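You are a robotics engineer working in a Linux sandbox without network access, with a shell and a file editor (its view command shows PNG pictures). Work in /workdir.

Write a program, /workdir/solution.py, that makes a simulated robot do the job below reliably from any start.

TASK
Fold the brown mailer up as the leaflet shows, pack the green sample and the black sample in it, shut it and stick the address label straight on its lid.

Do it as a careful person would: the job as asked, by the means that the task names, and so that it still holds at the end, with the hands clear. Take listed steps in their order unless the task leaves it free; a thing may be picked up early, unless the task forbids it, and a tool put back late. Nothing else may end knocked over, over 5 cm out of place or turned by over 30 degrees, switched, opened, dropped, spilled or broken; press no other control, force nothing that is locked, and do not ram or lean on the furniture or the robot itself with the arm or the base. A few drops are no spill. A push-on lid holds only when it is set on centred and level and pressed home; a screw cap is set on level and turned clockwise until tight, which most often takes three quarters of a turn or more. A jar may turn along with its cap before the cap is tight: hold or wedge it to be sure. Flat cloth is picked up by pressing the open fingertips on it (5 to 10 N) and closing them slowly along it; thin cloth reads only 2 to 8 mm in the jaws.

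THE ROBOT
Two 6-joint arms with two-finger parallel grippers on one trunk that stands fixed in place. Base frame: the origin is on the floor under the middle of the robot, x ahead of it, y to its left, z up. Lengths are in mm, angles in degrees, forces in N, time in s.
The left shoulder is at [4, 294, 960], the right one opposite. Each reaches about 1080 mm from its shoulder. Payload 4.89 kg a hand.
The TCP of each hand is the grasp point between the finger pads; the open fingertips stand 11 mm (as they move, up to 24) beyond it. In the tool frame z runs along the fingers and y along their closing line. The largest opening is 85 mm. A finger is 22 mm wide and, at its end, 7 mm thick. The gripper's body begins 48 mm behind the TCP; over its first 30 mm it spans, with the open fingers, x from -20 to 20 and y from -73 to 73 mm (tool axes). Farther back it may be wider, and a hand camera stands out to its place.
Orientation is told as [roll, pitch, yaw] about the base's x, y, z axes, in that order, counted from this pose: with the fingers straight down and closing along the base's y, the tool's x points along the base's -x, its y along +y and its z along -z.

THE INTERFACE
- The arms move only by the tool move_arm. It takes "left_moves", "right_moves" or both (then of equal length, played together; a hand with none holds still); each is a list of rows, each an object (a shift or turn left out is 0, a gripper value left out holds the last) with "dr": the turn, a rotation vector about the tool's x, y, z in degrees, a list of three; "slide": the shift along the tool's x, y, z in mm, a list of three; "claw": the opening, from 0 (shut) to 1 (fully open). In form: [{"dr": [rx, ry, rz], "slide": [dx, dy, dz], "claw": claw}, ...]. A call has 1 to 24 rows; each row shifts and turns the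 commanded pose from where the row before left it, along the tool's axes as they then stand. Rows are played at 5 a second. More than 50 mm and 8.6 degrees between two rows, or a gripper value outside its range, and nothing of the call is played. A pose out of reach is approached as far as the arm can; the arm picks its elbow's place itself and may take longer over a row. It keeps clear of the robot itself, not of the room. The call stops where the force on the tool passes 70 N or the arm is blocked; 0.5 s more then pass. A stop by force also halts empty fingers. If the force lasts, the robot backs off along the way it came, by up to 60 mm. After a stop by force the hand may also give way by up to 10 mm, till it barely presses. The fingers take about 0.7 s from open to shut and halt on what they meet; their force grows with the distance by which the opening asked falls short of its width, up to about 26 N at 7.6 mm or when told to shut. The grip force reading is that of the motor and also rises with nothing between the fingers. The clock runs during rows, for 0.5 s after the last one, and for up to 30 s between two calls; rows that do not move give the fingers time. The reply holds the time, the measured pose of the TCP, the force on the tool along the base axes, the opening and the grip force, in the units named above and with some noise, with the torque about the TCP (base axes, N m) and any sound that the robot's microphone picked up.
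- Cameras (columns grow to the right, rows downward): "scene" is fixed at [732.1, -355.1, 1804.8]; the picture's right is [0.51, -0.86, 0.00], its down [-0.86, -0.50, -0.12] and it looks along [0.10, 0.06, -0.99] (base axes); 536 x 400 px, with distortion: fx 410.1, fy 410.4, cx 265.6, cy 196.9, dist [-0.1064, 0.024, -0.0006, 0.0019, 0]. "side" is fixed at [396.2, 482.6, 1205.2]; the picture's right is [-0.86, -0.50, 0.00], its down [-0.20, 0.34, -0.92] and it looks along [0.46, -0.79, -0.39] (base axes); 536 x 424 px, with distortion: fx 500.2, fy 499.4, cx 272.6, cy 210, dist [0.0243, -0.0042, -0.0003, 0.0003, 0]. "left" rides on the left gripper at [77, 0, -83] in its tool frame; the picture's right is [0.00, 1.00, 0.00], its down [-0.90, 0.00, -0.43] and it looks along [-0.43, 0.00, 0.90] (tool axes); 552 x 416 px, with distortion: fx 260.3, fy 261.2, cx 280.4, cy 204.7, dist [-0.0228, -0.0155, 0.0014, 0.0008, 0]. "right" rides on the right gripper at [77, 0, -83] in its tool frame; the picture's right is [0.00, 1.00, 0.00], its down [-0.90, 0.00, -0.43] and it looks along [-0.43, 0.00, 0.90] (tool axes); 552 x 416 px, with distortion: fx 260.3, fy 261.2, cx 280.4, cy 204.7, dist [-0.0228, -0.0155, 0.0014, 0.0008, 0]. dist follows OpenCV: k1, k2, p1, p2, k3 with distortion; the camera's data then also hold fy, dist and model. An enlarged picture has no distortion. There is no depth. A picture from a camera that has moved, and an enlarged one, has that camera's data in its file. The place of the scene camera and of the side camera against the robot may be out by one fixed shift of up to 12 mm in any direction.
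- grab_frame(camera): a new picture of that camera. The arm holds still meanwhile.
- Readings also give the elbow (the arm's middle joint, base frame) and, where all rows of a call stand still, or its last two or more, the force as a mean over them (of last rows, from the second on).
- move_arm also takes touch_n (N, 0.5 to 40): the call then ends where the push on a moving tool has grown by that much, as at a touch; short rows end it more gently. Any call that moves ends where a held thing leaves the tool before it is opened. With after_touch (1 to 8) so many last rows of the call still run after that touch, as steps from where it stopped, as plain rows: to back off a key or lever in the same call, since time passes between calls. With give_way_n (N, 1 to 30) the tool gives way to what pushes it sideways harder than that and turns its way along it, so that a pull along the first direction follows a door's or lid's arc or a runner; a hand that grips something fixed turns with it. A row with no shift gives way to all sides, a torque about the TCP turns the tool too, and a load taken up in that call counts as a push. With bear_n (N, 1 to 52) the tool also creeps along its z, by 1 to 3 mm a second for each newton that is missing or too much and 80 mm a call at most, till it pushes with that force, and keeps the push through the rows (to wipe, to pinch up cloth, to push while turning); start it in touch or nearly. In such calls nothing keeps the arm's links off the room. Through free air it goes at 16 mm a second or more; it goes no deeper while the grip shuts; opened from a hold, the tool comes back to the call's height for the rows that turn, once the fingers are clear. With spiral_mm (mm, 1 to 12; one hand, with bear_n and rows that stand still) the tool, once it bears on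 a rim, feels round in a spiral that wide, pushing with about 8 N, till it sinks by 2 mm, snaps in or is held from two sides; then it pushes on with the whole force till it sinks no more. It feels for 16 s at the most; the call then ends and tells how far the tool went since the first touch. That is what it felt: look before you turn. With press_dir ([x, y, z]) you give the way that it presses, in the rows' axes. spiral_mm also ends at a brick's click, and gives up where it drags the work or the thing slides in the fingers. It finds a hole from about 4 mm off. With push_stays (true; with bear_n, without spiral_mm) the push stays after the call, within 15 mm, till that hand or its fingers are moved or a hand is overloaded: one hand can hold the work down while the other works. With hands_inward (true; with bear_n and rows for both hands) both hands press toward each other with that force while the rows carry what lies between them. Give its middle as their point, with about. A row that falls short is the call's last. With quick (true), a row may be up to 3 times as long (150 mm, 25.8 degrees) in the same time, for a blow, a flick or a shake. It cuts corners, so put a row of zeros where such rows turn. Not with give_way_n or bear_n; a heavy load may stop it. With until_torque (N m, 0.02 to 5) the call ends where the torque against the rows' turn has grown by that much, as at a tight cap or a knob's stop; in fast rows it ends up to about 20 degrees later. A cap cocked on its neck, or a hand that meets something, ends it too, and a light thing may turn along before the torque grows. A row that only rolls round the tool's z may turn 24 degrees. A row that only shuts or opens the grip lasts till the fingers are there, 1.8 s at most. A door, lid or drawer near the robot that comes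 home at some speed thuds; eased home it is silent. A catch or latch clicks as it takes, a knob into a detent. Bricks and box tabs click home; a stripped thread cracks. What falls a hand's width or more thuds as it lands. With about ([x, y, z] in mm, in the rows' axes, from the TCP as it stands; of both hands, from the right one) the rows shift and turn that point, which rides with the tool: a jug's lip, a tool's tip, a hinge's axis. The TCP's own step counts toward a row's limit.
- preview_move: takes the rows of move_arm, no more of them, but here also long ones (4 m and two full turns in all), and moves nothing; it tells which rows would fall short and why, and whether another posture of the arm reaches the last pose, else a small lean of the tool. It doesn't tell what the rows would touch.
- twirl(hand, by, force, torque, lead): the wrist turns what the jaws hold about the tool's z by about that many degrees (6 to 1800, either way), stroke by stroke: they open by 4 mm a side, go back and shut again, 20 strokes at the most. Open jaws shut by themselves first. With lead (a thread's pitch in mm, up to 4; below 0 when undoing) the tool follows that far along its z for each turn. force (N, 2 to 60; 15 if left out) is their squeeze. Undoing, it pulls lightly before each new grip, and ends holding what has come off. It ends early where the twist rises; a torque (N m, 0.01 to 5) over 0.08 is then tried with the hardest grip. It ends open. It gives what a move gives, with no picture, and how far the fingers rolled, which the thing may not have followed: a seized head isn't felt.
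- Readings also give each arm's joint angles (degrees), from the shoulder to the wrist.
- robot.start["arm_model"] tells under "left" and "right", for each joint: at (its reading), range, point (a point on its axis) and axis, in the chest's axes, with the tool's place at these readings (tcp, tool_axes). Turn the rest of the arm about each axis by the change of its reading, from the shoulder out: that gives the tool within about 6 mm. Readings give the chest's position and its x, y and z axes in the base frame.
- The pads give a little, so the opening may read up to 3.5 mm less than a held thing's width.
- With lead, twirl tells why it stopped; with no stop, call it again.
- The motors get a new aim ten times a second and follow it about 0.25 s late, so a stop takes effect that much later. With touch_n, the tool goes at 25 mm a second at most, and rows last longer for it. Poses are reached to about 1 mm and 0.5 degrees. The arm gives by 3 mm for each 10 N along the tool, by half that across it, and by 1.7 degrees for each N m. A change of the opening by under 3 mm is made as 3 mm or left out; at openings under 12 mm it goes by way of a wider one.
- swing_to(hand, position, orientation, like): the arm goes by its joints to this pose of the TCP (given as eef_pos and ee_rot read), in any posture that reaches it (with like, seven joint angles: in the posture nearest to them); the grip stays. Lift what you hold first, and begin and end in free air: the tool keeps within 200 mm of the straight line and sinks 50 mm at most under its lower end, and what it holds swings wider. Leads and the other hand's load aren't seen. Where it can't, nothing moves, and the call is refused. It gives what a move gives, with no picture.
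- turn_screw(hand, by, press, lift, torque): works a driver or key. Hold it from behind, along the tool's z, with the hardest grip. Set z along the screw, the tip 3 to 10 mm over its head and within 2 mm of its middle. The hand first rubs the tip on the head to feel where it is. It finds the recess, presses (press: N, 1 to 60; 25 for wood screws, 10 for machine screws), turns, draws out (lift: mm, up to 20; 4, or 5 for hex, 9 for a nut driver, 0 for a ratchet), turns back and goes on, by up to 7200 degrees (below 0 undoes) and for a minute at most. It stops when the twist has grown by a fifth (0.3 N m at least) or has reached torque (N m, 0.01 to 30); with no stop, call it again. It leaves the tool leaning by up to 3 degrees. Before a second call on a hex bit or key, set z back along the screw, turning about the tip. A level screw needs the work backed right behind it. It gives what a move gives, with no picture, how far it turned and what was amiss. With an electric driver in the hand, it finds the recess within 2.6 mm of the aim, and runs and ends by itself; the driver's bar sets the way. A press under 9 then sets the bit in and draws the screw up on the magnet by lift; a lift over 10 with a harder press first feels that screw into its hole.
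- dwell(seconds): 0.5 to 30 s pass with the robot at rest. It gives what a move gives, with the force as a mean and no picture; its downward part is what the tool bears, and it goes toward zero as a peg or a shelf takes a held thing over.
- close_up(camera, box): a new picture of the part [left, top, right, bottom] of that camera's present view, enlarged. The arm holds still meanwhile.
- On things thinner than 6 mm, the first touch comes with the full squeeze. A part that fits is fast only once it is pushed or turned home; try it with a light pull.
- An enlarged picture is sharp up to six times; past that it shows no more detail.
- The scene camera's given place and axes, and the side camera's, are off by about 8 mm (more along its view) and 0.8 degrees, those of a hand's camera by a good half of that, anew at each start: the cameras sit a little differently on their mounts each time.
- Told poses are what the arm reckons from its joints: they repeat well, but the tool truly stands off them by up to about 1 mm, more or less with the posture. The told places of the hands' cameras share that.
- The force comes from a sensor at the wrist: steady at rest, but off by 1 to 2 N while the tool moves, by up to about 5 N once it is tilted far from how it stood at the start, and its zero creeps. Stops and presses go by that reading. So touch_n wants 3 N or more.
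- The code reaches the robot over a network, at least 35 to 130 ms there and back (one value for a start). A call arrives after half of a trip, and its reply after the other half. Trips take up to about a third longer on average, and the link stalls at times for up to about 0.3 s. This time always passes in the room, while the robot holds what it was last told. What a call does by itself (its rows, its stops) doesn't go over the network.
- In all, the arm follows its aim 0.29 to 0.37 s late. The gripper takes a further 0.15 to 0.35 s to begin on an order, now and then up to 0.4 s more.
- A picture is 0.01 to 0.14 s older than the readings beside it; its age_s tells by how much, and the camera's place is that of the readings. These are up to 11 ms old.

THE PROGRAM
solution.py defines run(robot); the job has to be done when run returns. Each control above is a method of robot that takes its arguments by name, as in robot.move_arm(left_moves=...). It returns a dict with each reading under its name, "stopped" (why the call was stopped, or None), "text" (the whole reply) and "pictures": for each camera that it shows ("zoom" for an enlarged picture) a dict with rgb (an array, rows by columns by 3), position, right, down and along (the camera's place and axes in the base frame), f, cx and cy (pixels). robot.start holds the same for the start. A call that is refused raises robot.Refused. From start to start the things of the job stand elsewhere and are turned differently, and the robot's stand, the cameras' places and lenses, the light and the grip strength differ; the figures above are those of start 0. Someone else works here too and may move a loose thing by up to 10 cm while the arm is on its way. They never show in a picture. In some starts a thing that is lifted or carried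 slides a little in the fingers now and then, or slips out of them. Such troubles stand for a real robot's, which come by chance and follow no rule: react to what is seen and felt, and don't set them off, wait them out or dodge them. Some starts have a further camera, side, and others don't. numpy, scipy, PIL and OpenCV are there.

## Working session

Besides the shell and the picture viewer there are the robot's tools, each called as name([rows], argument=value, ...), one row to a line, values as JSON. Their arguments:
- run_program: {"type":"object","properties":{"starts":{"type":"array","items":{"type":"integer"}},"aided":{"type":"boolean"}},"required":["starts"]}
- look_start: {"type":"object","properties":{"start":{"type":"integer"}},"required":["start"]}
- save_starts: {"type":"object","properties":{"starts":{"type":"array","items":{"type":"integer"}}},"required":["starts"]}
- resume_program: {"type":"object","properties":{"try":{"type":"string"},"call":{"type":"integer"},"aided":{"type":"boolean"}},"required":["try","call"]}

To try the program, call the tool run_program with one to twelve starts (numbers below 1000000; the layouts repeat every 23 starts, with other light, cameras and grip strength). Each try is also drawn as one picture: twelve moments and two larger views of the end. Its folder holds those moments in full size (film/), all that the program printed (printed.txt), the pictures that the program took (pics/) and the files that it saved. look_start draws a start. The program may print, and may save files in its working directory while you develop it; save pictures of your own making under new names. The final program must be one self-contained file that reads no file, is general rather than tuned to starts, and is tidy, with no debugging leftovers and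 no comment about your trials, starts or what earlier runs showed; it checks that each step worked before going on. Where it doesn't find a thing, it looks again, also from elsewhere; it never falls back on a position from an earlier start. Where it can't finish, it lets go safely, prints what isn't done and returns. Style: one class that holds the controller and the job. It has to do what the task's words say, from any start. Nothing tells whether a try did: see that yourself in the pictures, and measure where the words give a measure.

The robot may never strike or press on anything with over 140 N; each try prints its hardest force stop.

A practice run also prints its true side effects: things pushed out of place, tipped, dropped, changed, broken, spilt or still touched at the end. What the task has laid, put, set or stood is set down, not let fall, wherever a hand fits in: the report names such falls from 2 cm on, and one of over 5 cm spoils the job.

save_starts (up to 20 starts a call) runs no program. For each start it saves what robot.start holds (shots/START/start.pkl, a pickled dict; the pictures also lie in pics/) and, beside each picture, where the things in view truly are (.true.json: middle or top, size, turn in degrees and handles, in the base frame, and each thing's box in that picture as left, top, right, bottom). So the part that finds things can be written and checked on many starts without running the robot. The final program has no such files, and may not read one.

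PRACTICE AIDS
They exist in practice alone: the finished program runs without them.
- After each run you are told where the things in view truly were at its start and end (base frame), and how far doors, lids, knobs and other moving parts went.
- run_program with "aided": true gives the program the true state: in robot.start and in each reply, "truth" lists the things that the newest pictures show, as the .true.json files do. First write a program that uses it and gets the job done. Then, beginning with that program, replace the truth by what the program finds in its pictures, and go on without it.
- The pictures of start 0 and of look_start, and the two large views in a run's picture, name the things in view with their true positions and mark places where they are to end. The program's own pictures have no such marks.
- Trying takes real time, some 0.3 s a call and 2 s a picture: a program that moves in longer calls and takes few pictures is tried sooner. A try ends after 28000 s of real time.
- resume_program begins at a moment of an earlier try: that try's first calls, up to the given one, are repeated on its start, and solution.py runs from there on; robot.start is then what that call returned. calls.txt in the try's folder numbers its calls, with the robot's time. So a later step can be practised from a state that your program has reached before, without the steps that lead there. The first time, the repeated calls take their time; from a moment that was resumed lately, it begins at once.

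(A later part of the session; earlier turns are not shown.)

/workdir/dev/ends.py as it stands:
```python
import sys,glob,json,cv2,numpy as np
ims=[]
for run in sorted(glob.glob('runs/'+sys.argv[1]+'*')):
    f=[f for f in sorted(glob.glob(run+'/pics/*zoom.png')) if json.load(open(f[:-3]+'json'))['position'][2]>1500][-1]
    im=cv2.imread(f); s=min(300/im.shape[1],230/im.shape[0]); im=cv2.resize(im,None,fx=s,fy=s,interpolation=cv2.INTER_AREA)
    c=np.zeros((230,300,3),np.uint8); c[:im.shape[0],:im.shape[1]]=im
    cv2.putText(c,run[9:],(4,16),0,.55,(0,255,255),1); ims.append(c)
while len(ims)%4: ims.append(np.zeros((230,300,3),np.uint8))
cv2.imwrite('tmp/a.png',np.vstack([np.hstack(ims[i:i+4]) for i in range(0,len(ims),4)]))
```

View /workdir/tmp/a.png

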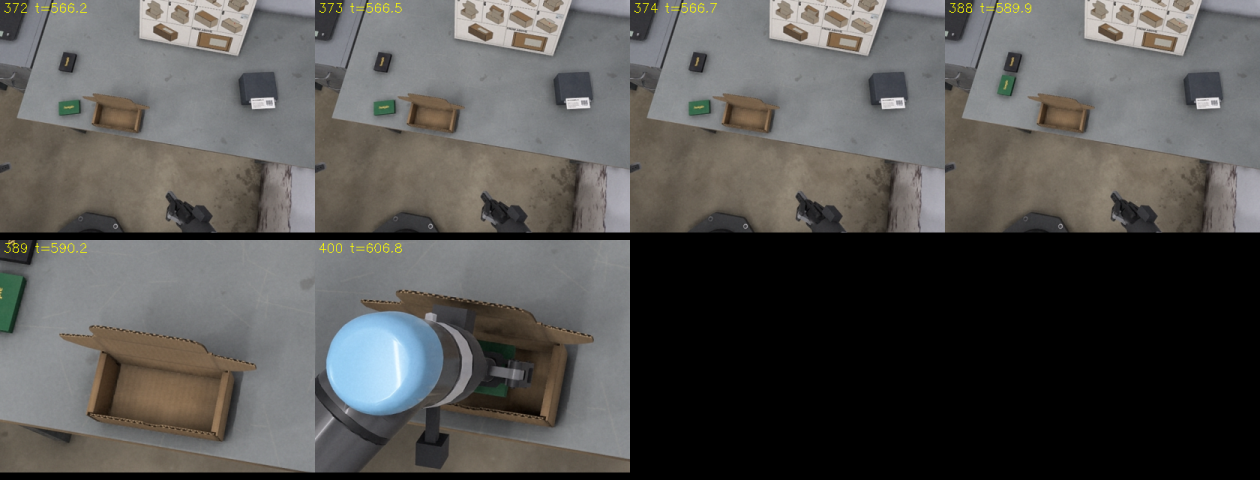

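run_program(starts=[212,213,214,215,216,217,218,219,220,221,222])

```text
start 212: the program ran to its end; ended at 811 s after 525 calls; force stops 0; side effects: none; picture: runs/068_start212/film.png
truly, at the start (base frame, mm): brown mailer middle [706.0, -347.0, 731.0], turned -92.0 degrees; green sample middle [873.0, -79.0, 738.0], turned 87.0 degrees; brown mailer inside top [710.0, -347.0, 733.0], turned -92.0 degrees; black sample middle [730.0, -11.0, 738.0], turned -19.0 degrees; address label middle [797.0, -633.0, 806.0], turned -121.0 degrees; brown mailer right front ear middle [633.0, -441.0, 731.0], turned to -0.0 degrees (shut 90.0, open 0.0); brown mailer right wall top middle [701.0, -492.0, 731.0], turned to -0.0 degrees (shut 90.0, open 0.0); brown mailer right inner wall middle [699.0, -524.0, 731.0], turned to -0.0 degrees (shut 90.0, open 0.0); brown mailer right outer wall middle [702.0, -460.0, 731.0], turned to -0.0 degrees (shut 90.0, open 0.0); brown mailer front wall middle [636.0, -344.0, 731.0], turned to 0.0 degrees (shut 90.0, open 0.0); brown mailer right back ear middle [772.0, -447.0, 731.0], turned to 0.0 degrees (shut 90.0, open 0.0); brown mailer left front ear middle [641.0, -246.0, 731.0], turned to -0.0 degrees (shut 90.0, open 0.0); brown mailer back wall middle [778.0, -349.0, 731.0], turned to -0.0 degrees (shut 90.0, open 0.0); brown mailer left inner wall middle [713.0, -169.0, 731.0], turned to -0.0 degrees (shut 90.0, open 0.0); brown mailer left outer wall middle [711.0, -234.0, 731.0], turned to -0.0 degrees (shut 90.0, open 0.0); brown mailer left wall top middle [712.0, -201.0, 731.0], turned to -0.0 degrees (shut 90.0, open 0.0)
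truly, at the end (base frame, mm): brown mailer middle [666.0, -150.0, 731.0], turned -92.0 degrees; green sample middle [667.0, -151.0, 741.0], turned -92.0 degrees; brown mailer inside top [670.0, -150.0, 733.0], turned -92.0 degrees; black sample middle [667.0, -150.0, 758.0], turned -92.0 degrees; address label middle [664.0, -168.0, 790.0], turned -92.0 degrees; brown mailer right wall top middle [663.0, -230.0, 790.0], turned to 91.8 degrees (shut 90.0, open 0.0); brown mailer left wall top middle [669.0, -70.0, 791.0], turned to 88.3 degrees (shut 90.0, open 0.0); brown mailer right front ear middle [639.0, -229.0, 759.0], turned to 89.3 degrees (shut 90.0, open 0.0); brown mailer left front ear middle [645.0, -69.0, 759.0], turned to 89.3 degrees (shut 90.0, open 0.0); brown mailer right outer wall middle [663.0, -234.0, 761.0], turned to 89.5 degrees (shut 90.0, open 0.0); brown mailer left outer wall middle [669.0, -67.0, 761.0], turned to 89.5 degrees (shut 90.0, open 0.0); brown mailer right inner wall middle [663.0, -227.0, 762.0], turned to 87.5 degrees (shut 90.0, open 0.0); brown mailer right lid wing middle [666.0, -220.0, 768.0], turned to 95.8 degrees (shut 90.0, open 0.0); brown mailer left inner wall middle [669.0, -74.0, 762.0], turned to 91.0 degrees (shut 90.0, open 0.0); brown mailer left lid wing middle [671.0, -81.0, 768.0], turned to 96.1 degrees (shut 90.0, open 0.0); brown mailer right back ear middle [686.0, -231.0, 759.0], turned to 89.3 degrees (shut 90.0, open 0.0)
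truly, parts that move: brown mailer right front ear turns from 90 (shut) to 0 (open) degrees: -0 at the start, -24.7 to 156.3 on the way, 89.3 at the end; brown mailer right wall top turns from 90 (shut) to 0 (open) degrees: -0 at the start, -0.1 to 100 on the way, 91.8 at the end; brown mailer right inner wall turns from 90 (shut) to 0 (open) degrees: -0 at the start, -0 to 109.1 on the way, 87.5 at the end; brown mailer right outer wall turns from 90 (shut) to 0 (open) degrees: -0 at the start, -0.2 to 90.5 on the way, 89.5 at the end; brown mailer front wall turns from 90 (shut) to 0 (open) degrees: 0 at the start, 0 to 147.2 on the way, 89.1 at the end; brown mailer right back ear turns from 90 (shut) to 0 (open) degrees: 0 at the start, -19 to 155.9 on the way, 89.3 at the end; brown mailer left front ear turns from 90 (shut) to 0 (open) degrees: -0 at the start, -24.7 to 157.3 on the way, 89.3 at the end; brown mailer back wall turns from 90 (shut) to 0 (open) degrees: -0 at the start, -0.1 to 144.8 on the way, 91.3 at the end
The mailer is folded, packed, shut and labelled.

start 213: the program ran to its end; ended at 806 s after 529 calls; force stops 0; side effects: none; picture: runs/068_start213/film.png
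truly, at the start (base frame, mm): brown mailer middle [763.0, -319.0, 731.0], turned 1.0 degrees; green sample middle [685.0, -26.0, 738.0], turned 8.0 degrees; brown mailer inside top [763.0, -315.0, 733.0], turned 1.0 degrees; black sample middle [801.0, 6.0, 738.0], turned -56.0 degrees; address label middle [827.0, -690.0, 806.0], turned -67.0 degrees; brown mailer left inner wall middle [585.0, -322.0, 731.0], turned to -0.0 degrees (shut 90.0, open 0.0); brown mailer left wall top middle [617.0, -322.0, 731.0], turned to -0.0 degrees (shut 90.0, open 0.0); brown mailer left front ear middle [666.0, -390.0, 731.0], turned to -0.0 degrees (shut 90.0, open 0.0); brown mailer left outer wall middle [650.0, -321.0, 731.0], turned to -0.0 degrees (shut 90.0, open 0.0); brown mailer left lid wing middle [667.0, -181.0, 731.0], turned to 0.0 degrees (shut 90.0, open 0.0); brown mailer left back ear middle [664.0, -251.0, 731.0], turned to 0.0 degrees (shut 90.0, open 0.0); brown mailer tuck flap middle [758.0, -113.0, 731.0], turned to -0.0 degrees (shut 90.0, open 0.0); brown mailer front wall middle [764.0, -389.0, 731.0], turned to 0.0 degrees (shut 90.0, open 0.0); brown mailer lid middle [760.0, -178.0, 731.0], turned to -0.0 degrees (shut 90.0, open 0.0)
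truly, at the end (base frame, mm): brown mailer middle [667.0, -150.0, 731.0], turned -90.0 degrees; green sample middle [667.0, -151.0, 741.0], turned -90.0 degrees; brown mailer inside top [671.0, -150.0, 733.0], turned -90.0 degrees; black sample middle [668.0, -150.0, 758.0], turned -90.0 degrees; address label middle [669.0, -172.0, 790.0], turned -91.0 degrees; brown mailer right wall top middle [667.0, -231.0, 791.0], turned to 87.4 degrees (shut 90.0, open 0.0); brown mailer left wall top middle [667.0, -70.0, 790.0], turned to 92.1 degrees (shut 90.0, open 0.0); brown mailer right front ear middle [643.0, -231.0, 759.0], turned to 89.3 degrees (shut 90.0, open 0.0); brown mailer left front ear middle [643.0, -70.0, 759.0], turned to 89.3 degrees (shut 90.0, open 0.0); brown mailer right outer wall middle [667.0, -234.0, 761.0], turned to 89.5 degrees (shut 90.0, open 0.0); brown mailer left outer wall middle [667.0, -67.0, 761.0], turned to 89.5 degrees (shut 90.0, open 0.0); brown mailer right inner wall middle [667.0, -227.0, 762.0], turned to 91.9 degrees (shut 90.0, open 0.0); brown mailer left inner wall middle [667.0, -74.0, 762.0], turned to 87.2 degrees (shut 90.0, open 0.0); brown mailer right lid wing middle [670.0, -220.0, 768.0], turned to 95.4 degrees (shut 90.0, open 0.0); brown mailer left lid wing middle [670.0, -81.0, 768.0], turned to 96.1 degrees (shut 90.0, open 0.0); brown mailer right back ear middle [691.0, -231.0, 759.0], turned to 89.3 degrees (shut 90.0, open 0.0)
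truly, parts that move: brown mailer left inner wall turns from 90 (shut) to 0 (open) degrees: -0 at the start, -0 to 109 on the way, 87.2 at the end; brown mailer left wall top turns from 90 (shut) to 0 (open) degrees: -0 at the start, -0 to 99.3 on the way, 92.1 at the end; brown mailer left front ear turns from 90 (shut) to 0 (open) degrees: -0 at the start, -17.7 to 154.5 on the way, 89.3 at the end; brown mailer left outer wall turns from 90 (shut) to 0 (open) degrees: -0 at the start, -0.2 to 90.4 on the way, 89.5 at the end; brown mailer left lid wing turns from 90 (shut) to 0 (open) degrees: 0 at the start, 0 to 170.3 on the way, 96.1 at the end; brown mailer left back ear turns from 90 (shut) to 0 (open) degrees: 0 at the start, -21.1 to 156.9 on the way, 89.3 at the end; brown mailer tuck flap turns from 90 (shut) to 0 (open) degrees: -0 at the start, -0 to 122.9 on the way, 88.1 at the end; brown mailer front wall turns from 90 (shut) to 0 (open) degrees: 0 at the start, 0 to 144.6 on the way, 89.1 at the end
The mailer is folded, packed, shut and labelled.

start 214: the program ran to its end; ended at 804 s after 530 calls; force stops 0; side effects: none; picture: runs/068_start214/film.png
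truly, at the start (base frame, mm): brown mailer middle [767.0, -244.0, 731.0], turned 94.0 degrees; green sample middle [772.0, 64.0, 738.0], turned -127.0 degrees; brown mailer inside top [763.0, -244.0, 733.0], turned 94.0 degrees; black sample middle [960.0, 65.0, 738.0], turned 86.0 degrees; address label middle [754.0, -678.0, 806.0], turned -103.0 degrees; brown mailer left lid wing middle [635.0, -347.0, 731.0], turned to 0.0 degrees (shut 90.0, open 0.0); brown mailer tuck flap middle [561.0, -259.0, 731.0], turned to -0.0 degrees (shut 90.0, open 0.0); brown mailer lid middle [627.0, -254.0, 731.0], turned to -0.0 degrees (shut 90.0, open 0.0); brown mailer left back ear middle [705.0, -346.0, 731.0], turned to 0.0 degrees (shut 90.0, open 0.0); brown mailer back wall middle [696.0, -249.0, 731.0], turned to -0.0 degrees (shut 90.0, open 0.0); brown mailer right lid wing middle [621.0, -161.0, 731.0], turned to 0.0 degrees (shut 90.0, open 0.0); brown mailer left wall top middle [778.0, -389.0, 731.0], turned to -0.0 degrees (shut 90.0, open 0.0); brown mailer left outer wall middle [775.0, -356.0, 731.0], turned to -0.0 degrees (shut 90.0, open 0.0); brown mailer left inner wall middle [780.0, -421.0, 731.0], turned to -0.0 degrees (shut 90.0, open 0.0); brown mailer right back ear middle [691.0, -151.0, 731.0], turned to 0.0 degrees (shut 90.0, open 0.0); brown mailer right inner wall middle [754.0, -66.0, 731.0], turned to -0.0 degrees (shut 90.0, open 0.0)
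truly, at the end (base frame, mm): brown mailer middle [661.0, -151.0, 731.0], turned -92.0 degrees; green sample middle [659.0, -150.0, 741.0], turned 87.0 degrees; brown mailer inside top [665.0, -151.0, 733.0], turned -92.0 degrees; black sample middle [660.0, -150.0, 758.0], turned 88.0 degrees; address label middle [662.0, -173.0, 790.0], turned -92.0 degrees; brown mailer right wall top middle [659.0, -231.0, 790.0], turned to 94.2 degrees (shut 90.0, open 0.0); brown mailer left wall top middle [663.0, -71.0, 790.0], turned to 92.9 degrees (shut 90.0, open 0.0); brown mailer right front ear middle [634.0, -230.0, 759.0], turned to 89.3 degrees (shut 90.0, open 0.0); brown mailer left front ear middle [639.0, -70.0, 759.0], turned to 89.4 degrees (shut 90.0, open 0.0); brown mailer right outer wall middle [658.0, -234.0, 761.0], turned to 89.5 degrees (shut 90.0, open 0.0); brown mailer left outer wall middle [664.0, -67.0, 761.0], turned to 89.5 degrees (shut 90.0, open 0.0); brown mailer right inner wall middle [659.0, -227.0, 761.0], turned to 85.1 degrees (shut 90.0, open 0.0); brown mailer right lid wing middle [661.0, -221.0, 768.0], turned to 95.9 degrees (shut 90.0, open 0.0); brown mailer left inner wall middle [663.0, -75.0, 761.0], turned to 86.4 degrees (shut 90.0, open 0.0); brown mailer left lid wing middle [665.0, -81.0, 768.0], turned to 96.3 degrees (shut 90.0, open 0.0); brown mailer right back ear middle [682.0, -232.0, 759.0], turned to 89.3 degrees (shut 90.0, open 0.0)
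truly, parts that move: brown mailer left lid wing turns from 90 (shut) to 0 (open) degrees: 0 at the start, 0 to 168.6 on the way, 96.3 at the end; brown mailer tuck flap turns from 90 (shut) to 0 (open) degrees: -0 at the start, -1.4 to 119.2 on the way, 88.1 at the end; brown mailer lid turns from 90 (shut) to 0 (open) degrees: -0 at the start, -6.9 to 91.5 on the way, 91.5 at the end; brown mailer left back ear turns from 90 (shut) to 0 (open) degrees: 0 at the start, -13.9 to 152.7 on the way, 89.3 at the end; brown mailer back wall turns from 90 (shut) to 0 (open) degrees: -0 at the start, -0.2 to 142.9 on the way, 91.3 at the end; brown mailer right lid wing turns from 90 (shut) to 0 (open) degrees: 0 at the start, 0 to 168.3 on the way, 95.9 at the end; brown mailer left wall top turns from 90 (shut) to 0 (open) degrees: -0 at the start, -0 to 99.4 on the way, 92.9 at the end; brown mailer left outer wall turns from 90 (shut) to 0 (open) degrees: -0 at the start, -0.2 to 90.6 on the way, 89.5 at the end
The mailer is folded, packed, shut and labelled.

start 215: the program ran to its end; ended at 850 s after 547 calls; force stops 0; side effects: none; picture: runs/068_start215/film.png
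truly, at the start (base frame, mm): brown mailer middle [717.0, -356.0, 731.0], turned -85.0 degrees; green sample middle [701.0, -55.0, 738.0], turned 19.0 degrees; brown mailer inside top [721.0, -355.0, 733.0], turned -85.0 degrees; black sample middle [822.0, -68.0, 738.0], turned 64.0 degrees; address label middle [788.0, -587.0, 806.0], turned -75.0 degrees; brown mailer right front ear middle [656.0, -459.0, 731.0], turned to -0.0 degrees (shut 90.0, open 0.0); brown mailer front wall middle [647.0, -361.0, 731.0], turned to 0.0 degrees (shut 90.0, open 0.0); brown mailer left front ear middle [640.0, -264.0, 731.0], turned to -0.0 degrees (shut 90.0, open 0.0); brown mailer right outer wall middle [726.0, -468.0, 731.0], turned to -0.0 degrees (shut 90.0, open 0.0); brown mailer right wall top middle [729.0, -501.0, 731.0], turned to -0.0 degrees (shut 90.0, open 0.0); brown mailer right inner wall middle [732.0, -533.0, 731.0], turned to -0.0 degrees (shut 90.0, open 0.0); brown mailer left outer wall middle [708.0, -243.0, 731.0], turned to -0.0 degrees (shut 90.0, open 0.0); brown mailer left inner wall middle [703.0, -178.0, 731.0], turned to -0.0 degrees (shut 90.0, open 0.0); brown mailer left wall top middle [705.0, -210.0, 731.0], turned to -0.0 degrees (shut 90.0, open 0.0); brown mailer right back ear middle [794.0, -447.0, 731.0], turned to 0.0 degrees (shut 90.0, open 0.0); brown mailer back wall middle [788.0, -350.0, 731.0], turned to -0.0 degrees (shut 90.0, open 0.0)
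truly, at the end (base frame, mm): brown mailer middle [666.0, -152.0, 731.0], turned -91.0 degrees; green sample middle [666.0, -151.0, 741.0], turned -91.0 degrees; brown mailer inside top [670.0, -152.0, 733.0], turned -91.0 degrees; black sample middle [667.0, -152.0, 758.0], turned -91.0 degrees; address label middle [666.0, -174.0, 790.0], turned -91.0 degrees; brown mailer right wall top middle [665.0, -232.0, 790.0], turned to 94.2 degrees (shut 90.0, open 0.0); brown mailer left wall top middle [668.0, -71.0, 791.0], turned to 87.7 degrees (shut 90.0, open 0.0); brown mailer right front ear middle [640.0, -231.0, 759.0], turned to 89.3 degrees (shut 90.0, open 0.0); brown mailer left front ear middle [643.0, -71.0, 759.0], turned to 89.3 degrees (shut 90.0, open 0.0); brown mailer right outer wall middle [665.0, -235.0, 761.0], turned to 89.5 degrees (shut 90.0, open 0.0); brown mailer left outer wall middle [668.0, -68.0, 761.0], turned to 89.5 degrees (shut 90.0, open 0.0); brown mailer right inner wall middle [665.0, -228.0, 761.0], turned to 85.1 degrees (shut 90.0, open 0.0); brown mailer right lid wing middle [667.0, -222.0, 768.0], turned to 95.5 degrees (shut 90.0, open 0.0); brown mailer left inner wall middle [668.0, -75.0, 762.0], turned to 91.6 degrees (shut 90.0, open 0.0); brown mailer left lid wing middle [670.0, -82.0, 768.0], turned to 96.0 degrees (shut 90.0, open 0.0); brown mailer right back ear middle [688.0, -232.0, 759.0], turned to 89.3 degrees (shut 90.0, open 0.0)
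truly, parts that move: brown mailer right front ear turns from 90 (shut) to 0 (open) degrees: -0 at the start, -25.3 to 157.7 on the way, 89.3 at the end; brown mailer front wall turns from 90 (shut) to 0 (open) degrees: 0 at the start, 0 to 147.4 on the way, 89.1 at the end; brown mailer left front ear turns from 90 (shut) to 0 (open) degrees: -0 at the start, -25.3 to 157.5 on the way, 89.3 at the end; brown mailer right outer wall turns from 90 (shut) to 0 (open) degrees: -0 at the start, -0.3 to 91.2 on the way, 89.5 at the end; brown mailer right wall top turns from 90 (shut) to 0 (open) degrees: -0 at the start, -0 to 100.1 on the way, 94.2 at the end; brown mailer right inner wall turns from 90 (shut) to 0 (open) degrees: -0 at the start, -0 to 101.4 on the way, 85.1 at the end; brown mailer left outer wall turns from 90 (shut) to 0 (open) degrees: -0 at the start, -0.2 to 90.4 on the way, 89.5 at the end; brown mailer left inner wall turns from 90 (shut) to 0 (open) degrees: -0 at the start, -0 to 109.1 on the way, 91.6 at the end
The mailer is folded, packed, shut and labelled.

start 216: the program ran to its end; ended at 809 s after 526 calls; force stops 0; side effects: none; picture: runs/068_start216/film.png
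truly, at the start (base frame, mm): brown mailer middle [760.0, -276.0, 731.0], turned -106.0 degrees; green sample middle [929.0, -112.0, 738.0], turned 70.0 degrees; brown mailer inside top [764.0, -277.0, 733.0], turned -106.0 degrees; black sample middle [705.0, 8.0, 738.0], turned 11.0 degrees; address label middle [812.0, -618.0, 806.0], turned -74.0 degrees; brown mailer right front ear middle [667.0, -351.0, 731.0], turned to -0.0 degrees (shut 90.0, open 0.0); brown mailer right inner wall middle [711.0, -447.0, 731.0], turned to -0.0 degrees (shut 90.0, open 0.0); brown mailer right wall top middle [720.0, -416.0, 731.0], turned to -0.0 degrees (shut 90.0, open 0.0); brown mailer right outer wall middle [729.0, -385.0, 731.0], turned to -0.0 degrees (shut 90.0, open 0.0); brown mailer front wall middle [692.0, -257.0, 731.0], turned to 0.0 degrees (shut 90.0, open 0.0); brown mailer right back ear middle [800.0, -389.0, 731.0], turned to 0.0 degrees (shut 90.0, open 0.0); brown mailer left front ear middle [720.0, -163.0, 731.0], turned to -0.0 degrees (shut 90.0, open 0.0); brown mailer back wall middle [828.0, -295.0, 731.0], turned to -0.0 degrees (shut 90.0, open 0.0); brown mailer right lid wing middle [869.0, -403.0, 731.0], turned to 0.0 degrees (shut 90.0, open 0.0); brown mailer left inner wall middle [808.0, -105.0, 731.0], turned to -0.0 degrees (shut 90.0, open 0.0); brown mailer left outer wall middle [790.0, -167.0, 731.0], turned to -0.0 degrees (shut 90.0, open 0.0)
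truly, at the end (base frame, mm): brown mailer middle [662.0, -150.0, 731.0], turned -93.0 degrees; green sample middle [661.0, -150.0, 741.0], turned -93.0 degrees; brown mailer inside top [666.0, -150.0, 733.0], turned -93.0 degrees; black sample middle [661.0, -150.0, 758.0], turned -92.0 degrees; address label middle [663.0, -170.0, 790.0], turned -92.0 degrees; brown mailer right wall top middle [658.0, -230.0, 790.0], turned to 94.1 degrees (shut 90.0, open 0.0); brown mailer left wall top middle [666.0, -70.0, 790.0], turned to 93.4 degrees (shut 90.0, open 0.0); brown mailer right front ear middle [634.0, -229.0, 759.0], turned to 89.3 degrees (shut 90.0, open 0.0); brown mailer left front ear middle [641.0, -69.0, 759.0], turned to 89.3 degrees (shut 90.0, open 0.0); brown mailer right outer wall middle [658.0, -233.0, 761.0], turned to 89.5 degrees (shut 90.0, open 0.0); brown mailer left outer wall middle [666.0, -66.0, 761.0], turned to 89.5 degrees (shut 90.0, open 0.0); brown mailer right inner wall middle [659.0, -226.0, 761.0], turned to 85.2 degrees (shut 90.0, open 0.0); brown mailer right lid wing middle [661.0, -219.0, 768.0], turned to 96.5 degrees (shut 90.0, open 0.0); brown mailer left inner wall middle [665.0, -73.0, 761.0], turned to 85.9 degrees (shut 90.0, open 0.0); brown mailer left lid wing middle [667.0, -80.0, 768.0], turned to 95.8 degrees (shut 90.0, open 0.0); brown mailer right back ear middle [682.0, -231.0, 759.0], turned to 89.3 degrees (shut 90.0, open 0.0)
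truly, parts that move: brown mailer right front ear turns from 90 (shut) to 0 (open) degrees: -0 at the start, -13.6 to 159.9 on the way, 89.3 at the end; brown mailer right inner wall turns from 90 (shut) to 0 (open) degrees: -0 at the start, -0 to 100.2 on the way, 85.2 at the end; brown mailer right wall top turns from 90 (shut) to 0 (open) degrees: -0 at the start, -0 to 100.2 on the way, 94.1 at the end; brown mailer right outer wall turns from 90 (shut) to 0 (open) degrees: -0 at the start, -0.3 to 90.5 on the way, 89.5 at the end; brown mailer front wall turns from 90 (shut) to 0 (open) degrees: 0 at the start, 0 to 143.1 on the way, 89.1 at the end; brown mailer right back ear turns from 90 (shut) to 0 (open) degrees: 0 at the start, -21.5 to 154.4 on the way, 89.3 at the end; brown mailer left front ear turns from 90 (shut) to 0 (open) degrees: -0 at the start, -13.6 to 156.5 on the way, 89.3 at the end; brown mailer back wall turns from 90 (shut) to 0 (open) degrees: -0 at the start, -0.2 to 145.7 on the way, 91.3 at the end
The mailer is folded, packed, shut and labelled.

start 217: the program ran to its end; ended at 873 s after 544 calls; force stops 0; side effects: none; picture: runs/068_start217/film.png
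truly, at the start (base frame, mm): brown mailer middle [718.0, -495.0, 731.0], turned -103.0 degrees; green sample middle [739.0, -46.0, 738.0], turned -80.0 degrees; brown mailer inside top [722.0, -496.0, 733.0], turned -103.0 degrees; black sample middle [752.0, -189.0, 738.0], turned 66.0 degrees; address label middle [855.0, -661.0, 806.0], turned -113.0 degrees; brown mailer right front ear middle [629.0, -575.0, 731.0], turned to -0.0 degrees (shut 90.0, open 0.0); brown mailer front wall middle [650.0, -479.0, 731.0], turned to 0.0 degrees (shut 90.0, open 0.0); brown mailer right outer wall middle [694.0, -605.0, 731.0], turned to -0.0 degrees (shut 90.0, open 0.0); brown mailer right wall top middle [686.0, -637.0, 731.0], turned to -0.0 degrees (shut 90.0, open 0.0); brown mailer right inner wall middle [679.0, -668.0, 731.0], turned to -0.0 degrees (shut 90.0, open 0.0); brown mailer left front ear middle [672.0, -384.0, 731.0], turned to -0.0 degrees (shut 90.0, open 0.0)
truly, at the end (base frame, mm): brown mailer middle [659.0, -149.0, 731.0], turned -91.0 degrees; green sample middle [659.0, -149.0, 741.0], turned -91.0 degrees; brown mailer inside top [663.0, -149.0, 733.0], turned -91.0 degrees; black sample middle [660.0, -149.0, 758.0], turned -91.0 degrees; address label middle [659.0, -168.0, 790.0], turned -91.0 degrees; brown mailer right wall top middle [658.0, -229.0, 790.0], turned to 93.9 degrees (shut 90.0, open 0.0); brown mailer left wall top middle [660.0, -68.0, 791.0], turned to 90.2 degrees (shut 90.0, open 0.0); brown mailer right front ear middle [634.0, -228.0, 759.0], turned to 89.3 degrees (shut 90.0, open 0.0); brown mailer left front ear middle [636.0, -68.0, 759.0], turned to 89.3 degrees (shut 90.0, open 0.0); brown mailer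 right outer wall middle [658.0, -232.0, 761.0], turned to 89.5 degrees (shut 90.0, open 0.0); brown mailer left outer wall middle [660.0, -65.0, 761.0], turned to 89.5 degrees (shut 90.0, open 0.0); brown mailer right inner wall middle [658.0, -225.0, 761.0], turned to 85.4 degrees (shut 90.0, open 0.0); brown mailer left inner wall middle [660.0, -72.0, 762.0], turned to 89.1 degrees (shut 90.0, open 0.0); brown mailer right lid wing middle [661.0, -219.0, 768.0], turned to 94.6 degrees (shut 90.0, open 0.0); brown mailer left lid wing middle [662.0, -79.0, 768.0], turned to 95.9 degrees (shut 90.0, open 0.0); brown mailer right back ear middle [681.0, -229.0, 759.0], turned to 89.3 degrees (shut 90.0, open 0.0)
truly, parts that move: brown mailer right front ear turns from 90 (shut) to 0 (open) degrees: -0 at the start, -20.8 to 158.4 on the way, 89.3 at the end; brown mailer front wall turns from 90 (shut) to 0 (open) degrees: 0 at the start, 0 to 145.8 on the way, 89.1 at the end; brown mailer right outer wall turns from 90 (shut) to 0 (open) degrees: -0 at the start, -0.2 to 90.8 on the way, 89.5 at the end; brown mailer right wall top turns from 90 (shut) to 0 (open) degrees: -0 at the start, -0 to 100.1 on the way, 93.9 at the end; brown mailer right inner wall turns from 90 (shut) to 0 (open) degrees: -0 at the start, -0.1 to 99.9 on the way, 85.4 at the end; brown mailer left front ear turns from 90 (shut) to 0 (open) degrees: -0 at the start, -20.8 to 155.7 on the way, 89.3 at the end; brown mailer left outer wall turns from 90 (shut) to 0 (open) degrees: -0 at the start, -0.2 to 90.5 on the way, 89.5 at the end; brown mailer left wall top turns from 90 (shut) to 0 (open) degrees: -0 at the start, -0 to 99.4 on the way, 90.2 at the end
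The mailer is folded, packed, shut and labelled.

start 218: the program ran to its end; ended at 803 s after 530 calls; force stops 0; side effects: none; picture: runs/068_start218/film.png
truly, at the start (base frame, mm): brown mailer middle [754.0, -308.0, 731.0], turned -82.0 degrees; green sample middle [649.0, -127.0, 738.0], turned 98.0 degrees; brown mailer inside top [757.0, -308.0, 733.0], turned -82.0 degrees; black sample middle [887.0, -84.0, 738.0], turned -21.0 degrees; address label middle [742.0, -653.0, 806.0], turned -73.0 degrees; brown mailer left inner wall middle [728.0, -133.0, 731.0], turned to -0.0 degrees (shut 90.0, open 0.0); brown mailer left wall top middle [732.0, -164.0, 731.0], turned to -0.0 degrees (shut 90.0, open 0.0); brown mailer left outer wall middle [737.0, -197.0, 731.0], turned to -0.0 degrees (shut 90.0, open 0.0); brown mailer right front ear middle [699.0, -415.0, 731.0], turned to -0.0 degrees (shut 90.0, open 0.0); brown mailer left front ear middle [671.0, -222.0, 731.0], turned to -0.0 degrees (shut 90.0, open 0.0); brown mailer right wall top middle [775.0, -453.0, 731.0], turned to -0.0 degrees (shut 90.0, open 0.0); brown mailer right inner wall middle [779.0, -484.0, 731.0], turned to -0.0 degrees (shut 90.0, open 0.0); brown mailer right outer wall middle [770.0, -420.0, 731.0], turned to -0.0 degrees (shut 90.0, open 0.0); brown mailer front wall middle [684.0, -319.0, 731.0], turned to 0.0 degrees (shut 90.0, open 0.0); brown mailer left back ear middle [808.0, -202.0, 731.0], turned to 0.0 degrees (shut 90.0, open 0.0); label feeder middle [803.0, -635.0, 767.0], turned -73.0 degrees
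truly, at the end (base frame, mm): brown mailer middle [665.0, -149.0, 731.0], turned -91.0 degrees; green sample middle [663.0, -149.0, 741.0], turned 89.0 degrees; brown mailer inside top [669.0, -149.0, 733.0], turned -91.0 degrees; black sample middle [664.0, -148.0, 758.0], turned -92.0 degrees; address label middle [666.0, -169.0, 790.0], turned -91.0 degrees; brown mailer right wall top middle [664.0, -229.0, 790.0], turned to 94.2 degrees (shut 90.0, open 0.0); brown mailer left wall top middle [666.0, -69.0, 791.0], turned to 86.5 degrees (shut 90.0, open 0.0); brown mailer right front ear middle [640.0, -229.0, 759.0], turned to 89.3 degrees (shut 90.0, open 0.0); brown mailer left front ear middle [642.0, -68.0, 759.0], turned to 89.3 degrees (shut 90.0, open 0.0); brown mailer right outer wall middle [664.0, -232.0, 761.0], turned to 89.5 degrees (shut 90.0, open 0.0); brown mailer left outer wall middle [666.0, -65.0, 761.0], turned to 89.5 degrees (shut 90.0, open 0.0); brown mailer right inner wall middle [664.0, -225.0, 761.0], turned to 85.1 degrees (shut 90.0, open 0.0); brown mailer left inner wall middle [666.0, -72.0, 762.0], turned to 92.8 degrees (shut 90.0, open 0.0); brown mailer right lid wing middle [666.0, -219.0, 768.0], turned to 94.8 degrees (shut 90.0, open 0.0); brown mailer left lid wing middle [668.0, -79.0, 768.0], turned to 96.0 degrees (shut 90.0, open 0.0); brown mailer right back ear middle [687.0, -229.0, 759.0], turned to 89.3 degrees (shut 90.0, open 0.0)
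truly, parts that move: brown mailer left inner wall turns from 90 (shut) to 0 (open) degrees: -0 at the start, -0 to 109.5 on the way, 92.8 at the end; brown mailer left wall top turns from 90 (shut) to 0 (open) degrees: -0 at the start, -0.1 to 99.4 on the way, 86.5 at the end; brown mailer left outer wall turns from 90 (shut) to 0 (open) degrees: -0 at the start, -0.2 to 91 on the way, 89.5 at the end; brown mailer right front ear turns from 90 (shut) to 0 (open) degrees: -0 at the start, -18.5 to 157.1 on the way, 89.3 at the end; brown mailer left front ear turns from 90 (shut) to 0 (open) degrees: -0 at the start, -18.5 to 159.4 on the way, 89.3 at the end; brown mailer right wall top turns from 90 (shut) to 0 (open) degrees: -0 at the start, -0 to 99.9 on the way, 94.2 at the end; brown mailer right inner wall turns from 90 (shut) to 0 (open) degrees: -0 at the start, -0.1 to 97.8 on the way, 85.1 at the end; brown mailer right outer wall turns from 90 (shut) to 0 (open) degrees: -0 at the start, -0.2 to 90.5 on the way, 89.5 at the end
The mailer is folded, packed, shut and labelled.

start 219: the program ran to its end; ended at 880 s after 535 calls; force stops 0; side effects: none; picture: runs/068_start219/film.png
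truly, at the start (base frame, mm): brown mailer middle [759.0, -317.0, 731.0], turned -124.0 degrees; green sample middle [871.0, -80.0, 738.0], turned -157.0 degrees; brown mailer inside top [762.0, -319.0, 733.0], turned -124.0 degrees; black sample middle [719.0, -83.0, 738.0], turned -22.0 degrees; address label middle [854.0, -602.0, 806.0], turned -127.0 degrees; brown mailer right inner wall middle [659.0, -464.0, 731.0], turned to -0.0 degrees (shut 90.0, open 0.0); brown mailer right wall top middle [677.0, -437.0, 731.0], turned to -0.0 degrees (shut 90.0, open 0.0); brown mailer right front ear middle [647.0, -358.0, 731.0], turned to -0.0 degrees (shut 90.0, open 0.0); brown mailer right outer wall middle [696.0, -410.0, 731.0], turned to -0.0 degrees (shut 90.0, open 0.0); brown mailer right back ear middle [762.0, -436.0, 731.0], turned to 0.0 degrees (shut 90.0, open 0.0); brown mailer front wall middle [701.0, -277.0, 731.0], turned to 0.0 degrees (shut 90.0, open 0.0); brown mailer right lid wing middle [822.0, -472.0, 731.0], turned to 0.0 degrees (shut 90.0, open 0.0); brown mailer back wall middle [818.0, -356.0, 731.0], turned to -0.0 degrees (shut 90.0, open 0.0); brown mailer left front ear middle [757.0, -197.0, 731.0], turned to -0.0 degrees (shut 90.0, open 0.0)
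truly, at the end (base frame, mm): brown mailer middle [665.0, -148.0, 731.0], turned -92.0 degrees; green sample middle [666.0, -148.0, 741.0], turned 87.0 degrees; brown mailer inside top [669.0, -148.0, 733.0], turned -92.0 degrees; black sample middle [664.0, -147.0, 758.0], turned -92.0 degrees; address label middle [665.0, -169.0, 790.0], turned -92.0 degrees; brown mailer right wall top middle [662.0, -228.0, 791.0], turned to 87.2 degrees (shut 90.0, open 0.0); brown mailer left wall top middle [668.0, -67.0, 790.0], turned to 91.6 degrees (shut 90.0, open 0.0); brown mailer left front ear middle [644.0, -67.0, 759.0], turned to 89.3 degrees (shut 90.0, open 0.0); brown mailer right front ear middle [638.0, -227.0, 759.0], turned to 89.3 degrees (shut 90.0, open 0.0); brown mailer left outer wall middle [668.0, -64.0, 761.0], turned to 89.5 degrees (shut 90.0, open 0.0); brown mailer right outer wall middle [662.0, -231.0, 761.0], turned to 89.5 degrees (shut 90.0, open 0.0); brown mailer left inner wall middle [668.0, -71.0, 762.0], turned to 87.7 degrees (shut 90.0, open 0.0); brown mailer right inner wall middle [662.0, -224.0, 762.0], turned to 92.1 degrees (shut 90.0, open 0.0); brown mailer left lid wing middle [670.0, -78.0, 768.0], turned to 96.6 degrees (shut 90.0, open 0.0); brown mailer right lid wing middle [665.0, -218.0, 768.0], turned to 95.4 degrees (shut 90.0, open 0.0); brown mailer right back ear middle [685.0, -228.0, 759.0], turned to 89.3 degrees (shut 90.0, open 0.0)
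truly, parts that move: brown mailer right inner wall turns from 90 (shut) to 0 (open) degrees: -0 at the start, -0 to 109.8 on the way, 92.1 at the end; brown mailer right wall top turns from 90 (shut) to 0 (open) degrees: -0 at the start, -0 to 98.9 on the way, 87.2 at the end; brown mailer right front ear turns from 90 (shut) to 0 (open) degrees: -0 at the start, -14.4 to 156.2 on the way, 89.3 at the end; brown mailer right outer wall turns from 90 (shut) to 0 (open) degrees: -0 at the start, -0.2 to 90.5 on the way, 89.5 at the end; brown mailer right back ear turns from 90 (shut) to 0 (open) degrees: 0 at the start, -16.9 to 155 on the way, 89.3 at the end; brown mailer front wall turns from 90 (shut) to 0 (open) degrees: 0 at the start, 0 to 143.5 on the way, 89.1 at the end; brown mailer right lid wing turns from 90 (shut) to 0 (open) degrees: 0 at the start, 0 to 166.5 on the way, 95.4 at the end; brown mailer back wall turns from 90 (shut) to 0 (open) degrees: -0 at the start, -0.2 to 143.9 on the way, 91.3 at the end
Moving the green sample aside: the green sample has been moved
The mailer is folded, packed, shut and labelled.

start 220: the program ran to its end; ended at 853 s after 533 calls; force stops 0; side effects: none; picture: runs/068_start220/film.png
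truly, at the start (base frame, mm): brown mailer middle [807.0, -414.0, 732.0], turned -128.0 degrees; green sample middle [829.0, 34.0, 738.0], turned 30.0 degrees; brown mailer inside top [810.0, -417.0, 733.0], turned -128.0 degrees; black sample middle [827.0, -195.0, 738.0], turned -42.0 degrees; address label middle [869.0, -633.0, 806.0], turned -115.0 degrees; brown mailer right front ear middle [693.0, -449.0, 732.0], turned to 0.0 degrees (shut 90.0, open 0.0); brown mailer right inner wall middle [698.0, -555.0, 732.0], turned to -0.0 degrees (shut 90.0, open 0.0); brown mailer right wall top middle [718.0, -530.0, 732.0], turned to -0.0 degrees (shut 90.0, open 0.0); brown mailer right outer wall middle [738.0, -504.0, 732.0], turned to -0.0 degrees (shut 90.0, open 0.0); brown mailer front wall middle [751.0, -371.0, 732.0], turned to -0.0 degrees (shut 90.0, open 0.0); brown mailer right back ear middle [802.0, -534.0, 731.0], turned to 0.0 degrees (shut 90.0, open 0.0)
truly, at the end (base frame, mm): brown mailer middle [713.0, -150.0, 731.0], turned -91.0 degrees; green sample middle [715.0, -150.0, 741.0], turned -91.0 degrees; brown mailer inside top [717.0, -150.0, 733.0], turned -91.0 degrees; black sample middle [715.0, -150.0, 758.0], turned 89.0 degrees; address label middle [714.0, -170.0, 790.0], turned -91.0 degrees; brown mailer right wall top middle [712.0, -231.0, 790.0], turned to 94.2 degrees (shut 90.0, open 0.0); brown mailer left wall top middle [714.0, -70.0, 790.0], turned to 91.4 degrees (shut 90.0, open 0.0); brown mailer right front ear middle [688.0, -230.0, 759.0], turned to 89.3 degrees (shut 90.0, open 0.0); brown mailer left front ear middle [690.0, -70.0, 759.0], turned to 89.3 degrees (shut 90.0, open 0.0); brown mailer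 right outer wall middle [712.0, -234.0, 761.0], turned to 89.5 degrees (shut 90.0, open 0.0); brown mailer left outer wall middle [714.0, -67.0, 761.0], turned to 89.5 degrees (shut 90.0, open 0.0); brown mailer right inner wall middle [712.0, -227.0, 761.0], turned to 85.1 degrees (shut 90.0, open 0.0); brown mailer right lid wing middle [715.0, -220.0, 768.0], turned to 96.4 degrees (shut 90.0, open 0.0); brown mailer left inner wall middle [714.0, -74.0, 762.0], turned to 87.9 degrees (shut 90.0, open 0.0); brown mailer left lid wing middle [716.0, -80.0, 768.0], turned to 95.4 degrees (shut 90.0, open 0.0); brown mailer right back ear middle [736.0, -231.0, 759.0], turned to 89.3 degrees (shut 90.0, open 0.0)
truly, parts that move: brown mailer right front ear turns from 90 (shut) to 0 (open) degrees: 0 at the start, -19.3 to 157.3 on the way, 89.3 at the end; brown mailer right inner wall turns from 90 (shut) to 0 (open) degrees: -0 at the start, -0 to 100.1 on the way, 85.1 at the end; brown mailer right wall top turns from 90 (shut) to 0 (open) degrees: -0 at the start, -0 to 99.9 on the way, 94.2 at the end; brown mailer right outer wall turns from 90 (shut) to 0 (open) degrees: -0 at the start, -0.2 to 90.5 on the way, 89.5 at the end; brown mailer front wall turns from 90 (shut) to 0 (open) degrees: -0 at the start, -0 to 145.2 on the way, 89.1 at the end; brown mailer right back ear turns from 90 (shut) to 0 (open) degrees: 0 at the start, -23.3 to 154.4 on the way, 89.3 at the end; brown mailer left front ear turns from 90 (shut) to 0 (open) degrees: -0 at the start, -19.2 to 157.1 on the way, 89.3 at the end; brown mailer back wall turns from 90 (shut) to 0 (open) degrees: 0 at the start, -0.2 to 146.4 on the way, 91.3 at the end
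The mailer is folded, packed, shut and labelled.

start 221: the program ran to its end; ended at 864 s after 555 calls; force stops 0; side effects: none; picture: runs/068_start221/film.png
truly, at the start (base frame, mm): brown mailer middle [769.0, -366.0, 731.0], turned -118.0 degrees; green sample middle [835.0, 38.0, 738.0], turned 161.0 degrees; brown mailer inside top [773.0, -368.0, 733.0], turned -118.0 degrees; black sample middle [781.0, -118.0, 738.0], turned -36.0 degrees; address label middle [848.0, -677.0, 806.0], turned -72.0 degrees; brown mailer right front ear middle [662.0, -419.0, 731.0], turned to -0.0 degrees (shut 90.0, open 0.0); brown mailer right inner wall middle [685.0, -523.0, 731.0], turned to -0.0 degrees (shut 90.0, open 0.0); brown mailer right wall top middle [700.0, -495.0, 731.0], turned to -0.0 degrees (shut 90.0, open 0.0); brown mailer right outer wall middle [716.0, -466.0, 731.0], turned to -0.0 degrees (shut 90.0, open 0.0); brown mailer front wall middle [707.0, -333.0, 731.0], turned to 0.0 degrees (shut 90.0, open 0.0); brown mailer right back ear middle [784.0, -485.0, 731.0], turned to 0.0 degrees (shut 90.0, open 0.0)
truly, at the end (base frame, mm): brown mailer middle [662.0, -148.0, 731.0], turned -91.0 degrees; green sample middle [663.0, -148.0, 741.0], turned 88.0 degrees; brown mailer inside top [666.0, -148.0, 733.0], turned -91.0 degrees; black sample middle [660.0, -148.0, 758.0], turned -91.0 degrees; address label middle [663.0, -170.0, 790.0], turned -91.0 degrees; brown mailer left wall top middle [663.0, -67.0, 790.0], turned to 91.1 degrees (shut 90.0, open 0.0); brown mailer right wall top middle [660.0, -228.0, 791.0], turned to 87.0 degrees (shut 90.0, open 0.0); brown mailer left front ear middle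 [639.0, -67.0, 759.0], turned to 89.3 degrees (shut 90.0, open 0.0); brown mailer right front ear middle [636.0, -227.0, 759.0], turned to 89.3 degrees (shut 90.0, open 0.0); brown mailer left outer wall middle [663.0, -64.0, 761.0], turned to 89.5 degrees (shut 90.0, open 0.0); brown mailer right outer wall middle [660.0, -231.0, 761.0], turned to 89.5 degrees (shut 90.0, open 0.0); brown mailer left inner wall middle [663.0, -71.0, 762.0], turned to 88.2 degrees (shut 90.0, open 0.0); brown mailer right inner wall middle [660.0, -224.0, 762.0], turned to 92.3 degrees (shut 90.0, open 0.0); brown mailer left lid wing middle [665.0, -78.0, 768.0], turned to 96.4 degrees (shut 90.0, open 0.0); brown mailer right lid wing middle [663.0, -217.0, 768.0], turned to 96.4 degrees (shut 90.0, open 0.0); brown mailer right back ear middle [683.0, -228.0, 759.0], turned to 89.3 degrees (shut 90.0, open 0.0)
truly, parts that move: brown mailer right front ear turns from 90 (shut) to 0 (open) degrees: -0 at the start, -16.2 to 158.4 on the way, 89.3 at the end; brown mailer right inner wall turns from 90 (shut) to 0 (open) degrees: -0 at the start, -0 to 109.2 on the way, 92.3 at the end; brown mailer right wall top turns from 90 (shut) to 0 (open) degrees: -0 at the start, -0 to 99.8 on the way, 87 at the end; brown mailer right outer wall turns from 90 (shut) to 0 (open) degrees: -0 at the start, -0.3 to 90.5 on the way, 89.5 at the end; brown mailer front wall turns from 90 (shut) to 0 (open) degrees: 0 at the start, 0 to 144 on the way, 89.1 at the end; brown mailer right back ear turns from 90 (shut) to 0 (open) degrees: 0 at the start, -22.9 to 153.8 on the way, 89.3 at the end; brown mailer left front ear turns from 90 (shut) to 0 (open) degrees: -0 at the start, -16.2 to 157.7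 on the way, 89.3 at the end; brown mailer back wall turns from 90 (shut) to 0 (open) degrees: -0 at the start, -0.2 to 146.2 on the way, 91.3 at the end
Moving the green sample aside: the fingers missed the green sample
The mailer is folded, packed, shut and labelled.

start 222: the program ran to its end; ended at 893 s after 562 calls; force stops 0; side effects: none; picture: runs/068_start222/film.png
truly, at the start (base frame, mm): brown mailer middle [723.0, -459.0, 731.0], turned -101.0 degrees; green sample middle [676.0, -246.0, 738.0], turned 6.0 degrees; brown mailer inside top [727.0, -459.0, 733.0], turned -101.0 degrees; black sample middle [705.0, -75.0, 738.0], turned -22.0 degrees; address label middle [760.0, -758.0, 806.0], turned -73.0 degrees; brown mailer right front ear middle [636.0, -541.0, 731.0], turned to -0.0 degrees (shut 90.0, open 0.0); brown mailer right inner wall middle [689.0, -633.0, 731.0], turned to -0.0 degrees (shut 90.0, open 0.0); brown mailer right wall top middle [695.0, -602.0, 731.0], turned to -0.0 degrees (shut 90.0, open 0.0); brown mailer right outer wall middle [701.0, -569.0, 731.0], turned to -0.0 degrees (shut 90.0, open 0.0); brown mailer left inner wall middle [758.0, -284.0, 731.0], turned to -0.0 degrees (shut 90.0, open 0.0); brown mailer front wall middle [654.0, -445.0, 731.0], turned to 0.0 degrees (shut 90.0, open 0.0); brown mailer left front ear middle [674.0, -349.0, 731.0], turned to -0.0 degrees (shut 90.0, open 0.0); brown mailer left wall top middle [752.0, -315.0, 731.0], turned to -0.0 degrees (shut 90.0, open 0.0); brown mailer left outer wall middle [745.0, -348.0, 731.0], turned to -0.0 degrees (shut 90.0, open 0.0)
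truly, at the end (base frame, mm): brown mailer middle [659.0, -152.0, 731.0], turned -91.0 degrees; green sample middle [656.0, -151.0, 741.0], turned -91.0 degrees; brown mailer inside top [663.0, -152.0, 733.0], turned -91.0 degrees; black sample middle [659.0, -151.0, 758.0], turned -91.0 degrees; address label middle [660.0, -174.0, 790.0], turned -91.0 degrees; brown mailer right wall top middle [658.0, -232.0, 790.0], turned to 94.0 degrees (shut 90.0, open 0.0); brown mailer left wall top middle [661.0, -72.0, 791.0], turned to 89.2 degrees (shut 90.0, open 0.0); brown mailer right front ear middle [634.0, -232.0, 759.0], turned to 89.3 degrees (shut 90.0, open 0.0); brown mailer left front ear middle [636.0, -71.0, 759.0], turned to 89.3 degrees (shut 90.0, open 0.0); brown mailer right outer wall middle [658.0, -235.0, 761.0], turned to 89.5 degrees (shut 90.0, open 0.0); brown mailer left outer wall middle [661.0, -68.0, 761.0], turned to 89.5 degrees (shut 90.0, open 0.0); brown mailer right inner wall middle [658.0, -228.0, 761.0], turned to 85.3 degrees (shut 90.0, open 0.0); brown mailer right lid wing middle [661.0, -222.0, 768.0], turned to 94.3 degrees (shut 90.0, open 0.0); brown mailer left inner wall middle [660.0, -75.0, 762.0], turned to 90.1 degrees (shut 90.0, open 0.0); brown mailer left lid wing middle [663.0, -82.0, 768.0], turned to 96.0 degrees (shut 90.0, open 0.0); brown mailer right back ear middle [682.0, -232.0, 759.0], turned to 89.3 degrees (shut 90.0, open 0.0)
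truly, parts that move: brown mailer right front ear turns from 90 (shut) to 0 (open) degrees: -0 at the start, -24.3 to 159.2 on the way, 89.3 at the end; brown mailer right inner wall turns from 90 (shut) to 0 (open) degrees: -0 at the start, -0.1 to 100 on the way, 85.3 at the end; brown mailer right wall top turns from 90 (shut) to 0 (open) degrees: -0 at the start, -0 to 99.9 on the way, 94 at the end; brown mailer right outer wall turns from 90 (shut) to 0 (open) degrees: -0 at the start, -0.2 to 91.4 on the way, 89.5 at the end; brown mailer left inner wall turns from 90 (shut) to 0 (open) degrees: -0 at the start, -0 to 103.5 on the way, 90.1 at the end; brown mailer front wall turns from 90 (shut) to 0 (open) degrees: 0 at the start, 0 to 147.1 on the way, 89.1 at the end; brown mailer left front ear turns from 90 (shut) to 0 (open) degrees: -0 at the start, -24.3 to 157.3 on the way, 89.3 at the end; brown mailer left wall top turns from 90 (shut) to 0 (open) degrees: -0 at the start, -0 to 99.5 on the way, 89.2 at the end
The mailer is folded, packed, shut and labelled.
```

```bash
cd /workdir; rm -f tmp/a.png; python3 dev/ends.py 068; cmp solution.py final_v2.py && echo same; grep -nE "open\(|pickle|truth|import |#" solution.py | grep -v "# -----" | cut -c1-170; grep -c "^class " solution.py; grep -n "self.robot.start\[" solution.py | cut -c1-120
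```

```text
same
6:import itertools
7:import re
9:import cv2
10:import numpy as np
11:from scipy.spatial.transform import Rotation
385:    # A thing is a dict: its kind, x, y, yaw, the height z of its underside, the angles of its hinges and maybe a pitch.
1046:            self.slide(self.edge + 60, -90, WORK_Y - 80)  # If it has slipped and leans on the tray, this lays it flat.
1
288:        first = self.robot.start["pictures"][camera]
938:        shoulder = np.add(self.robot.start["arm_model"][hand]["point"][0], self.reply["chest position"])
```

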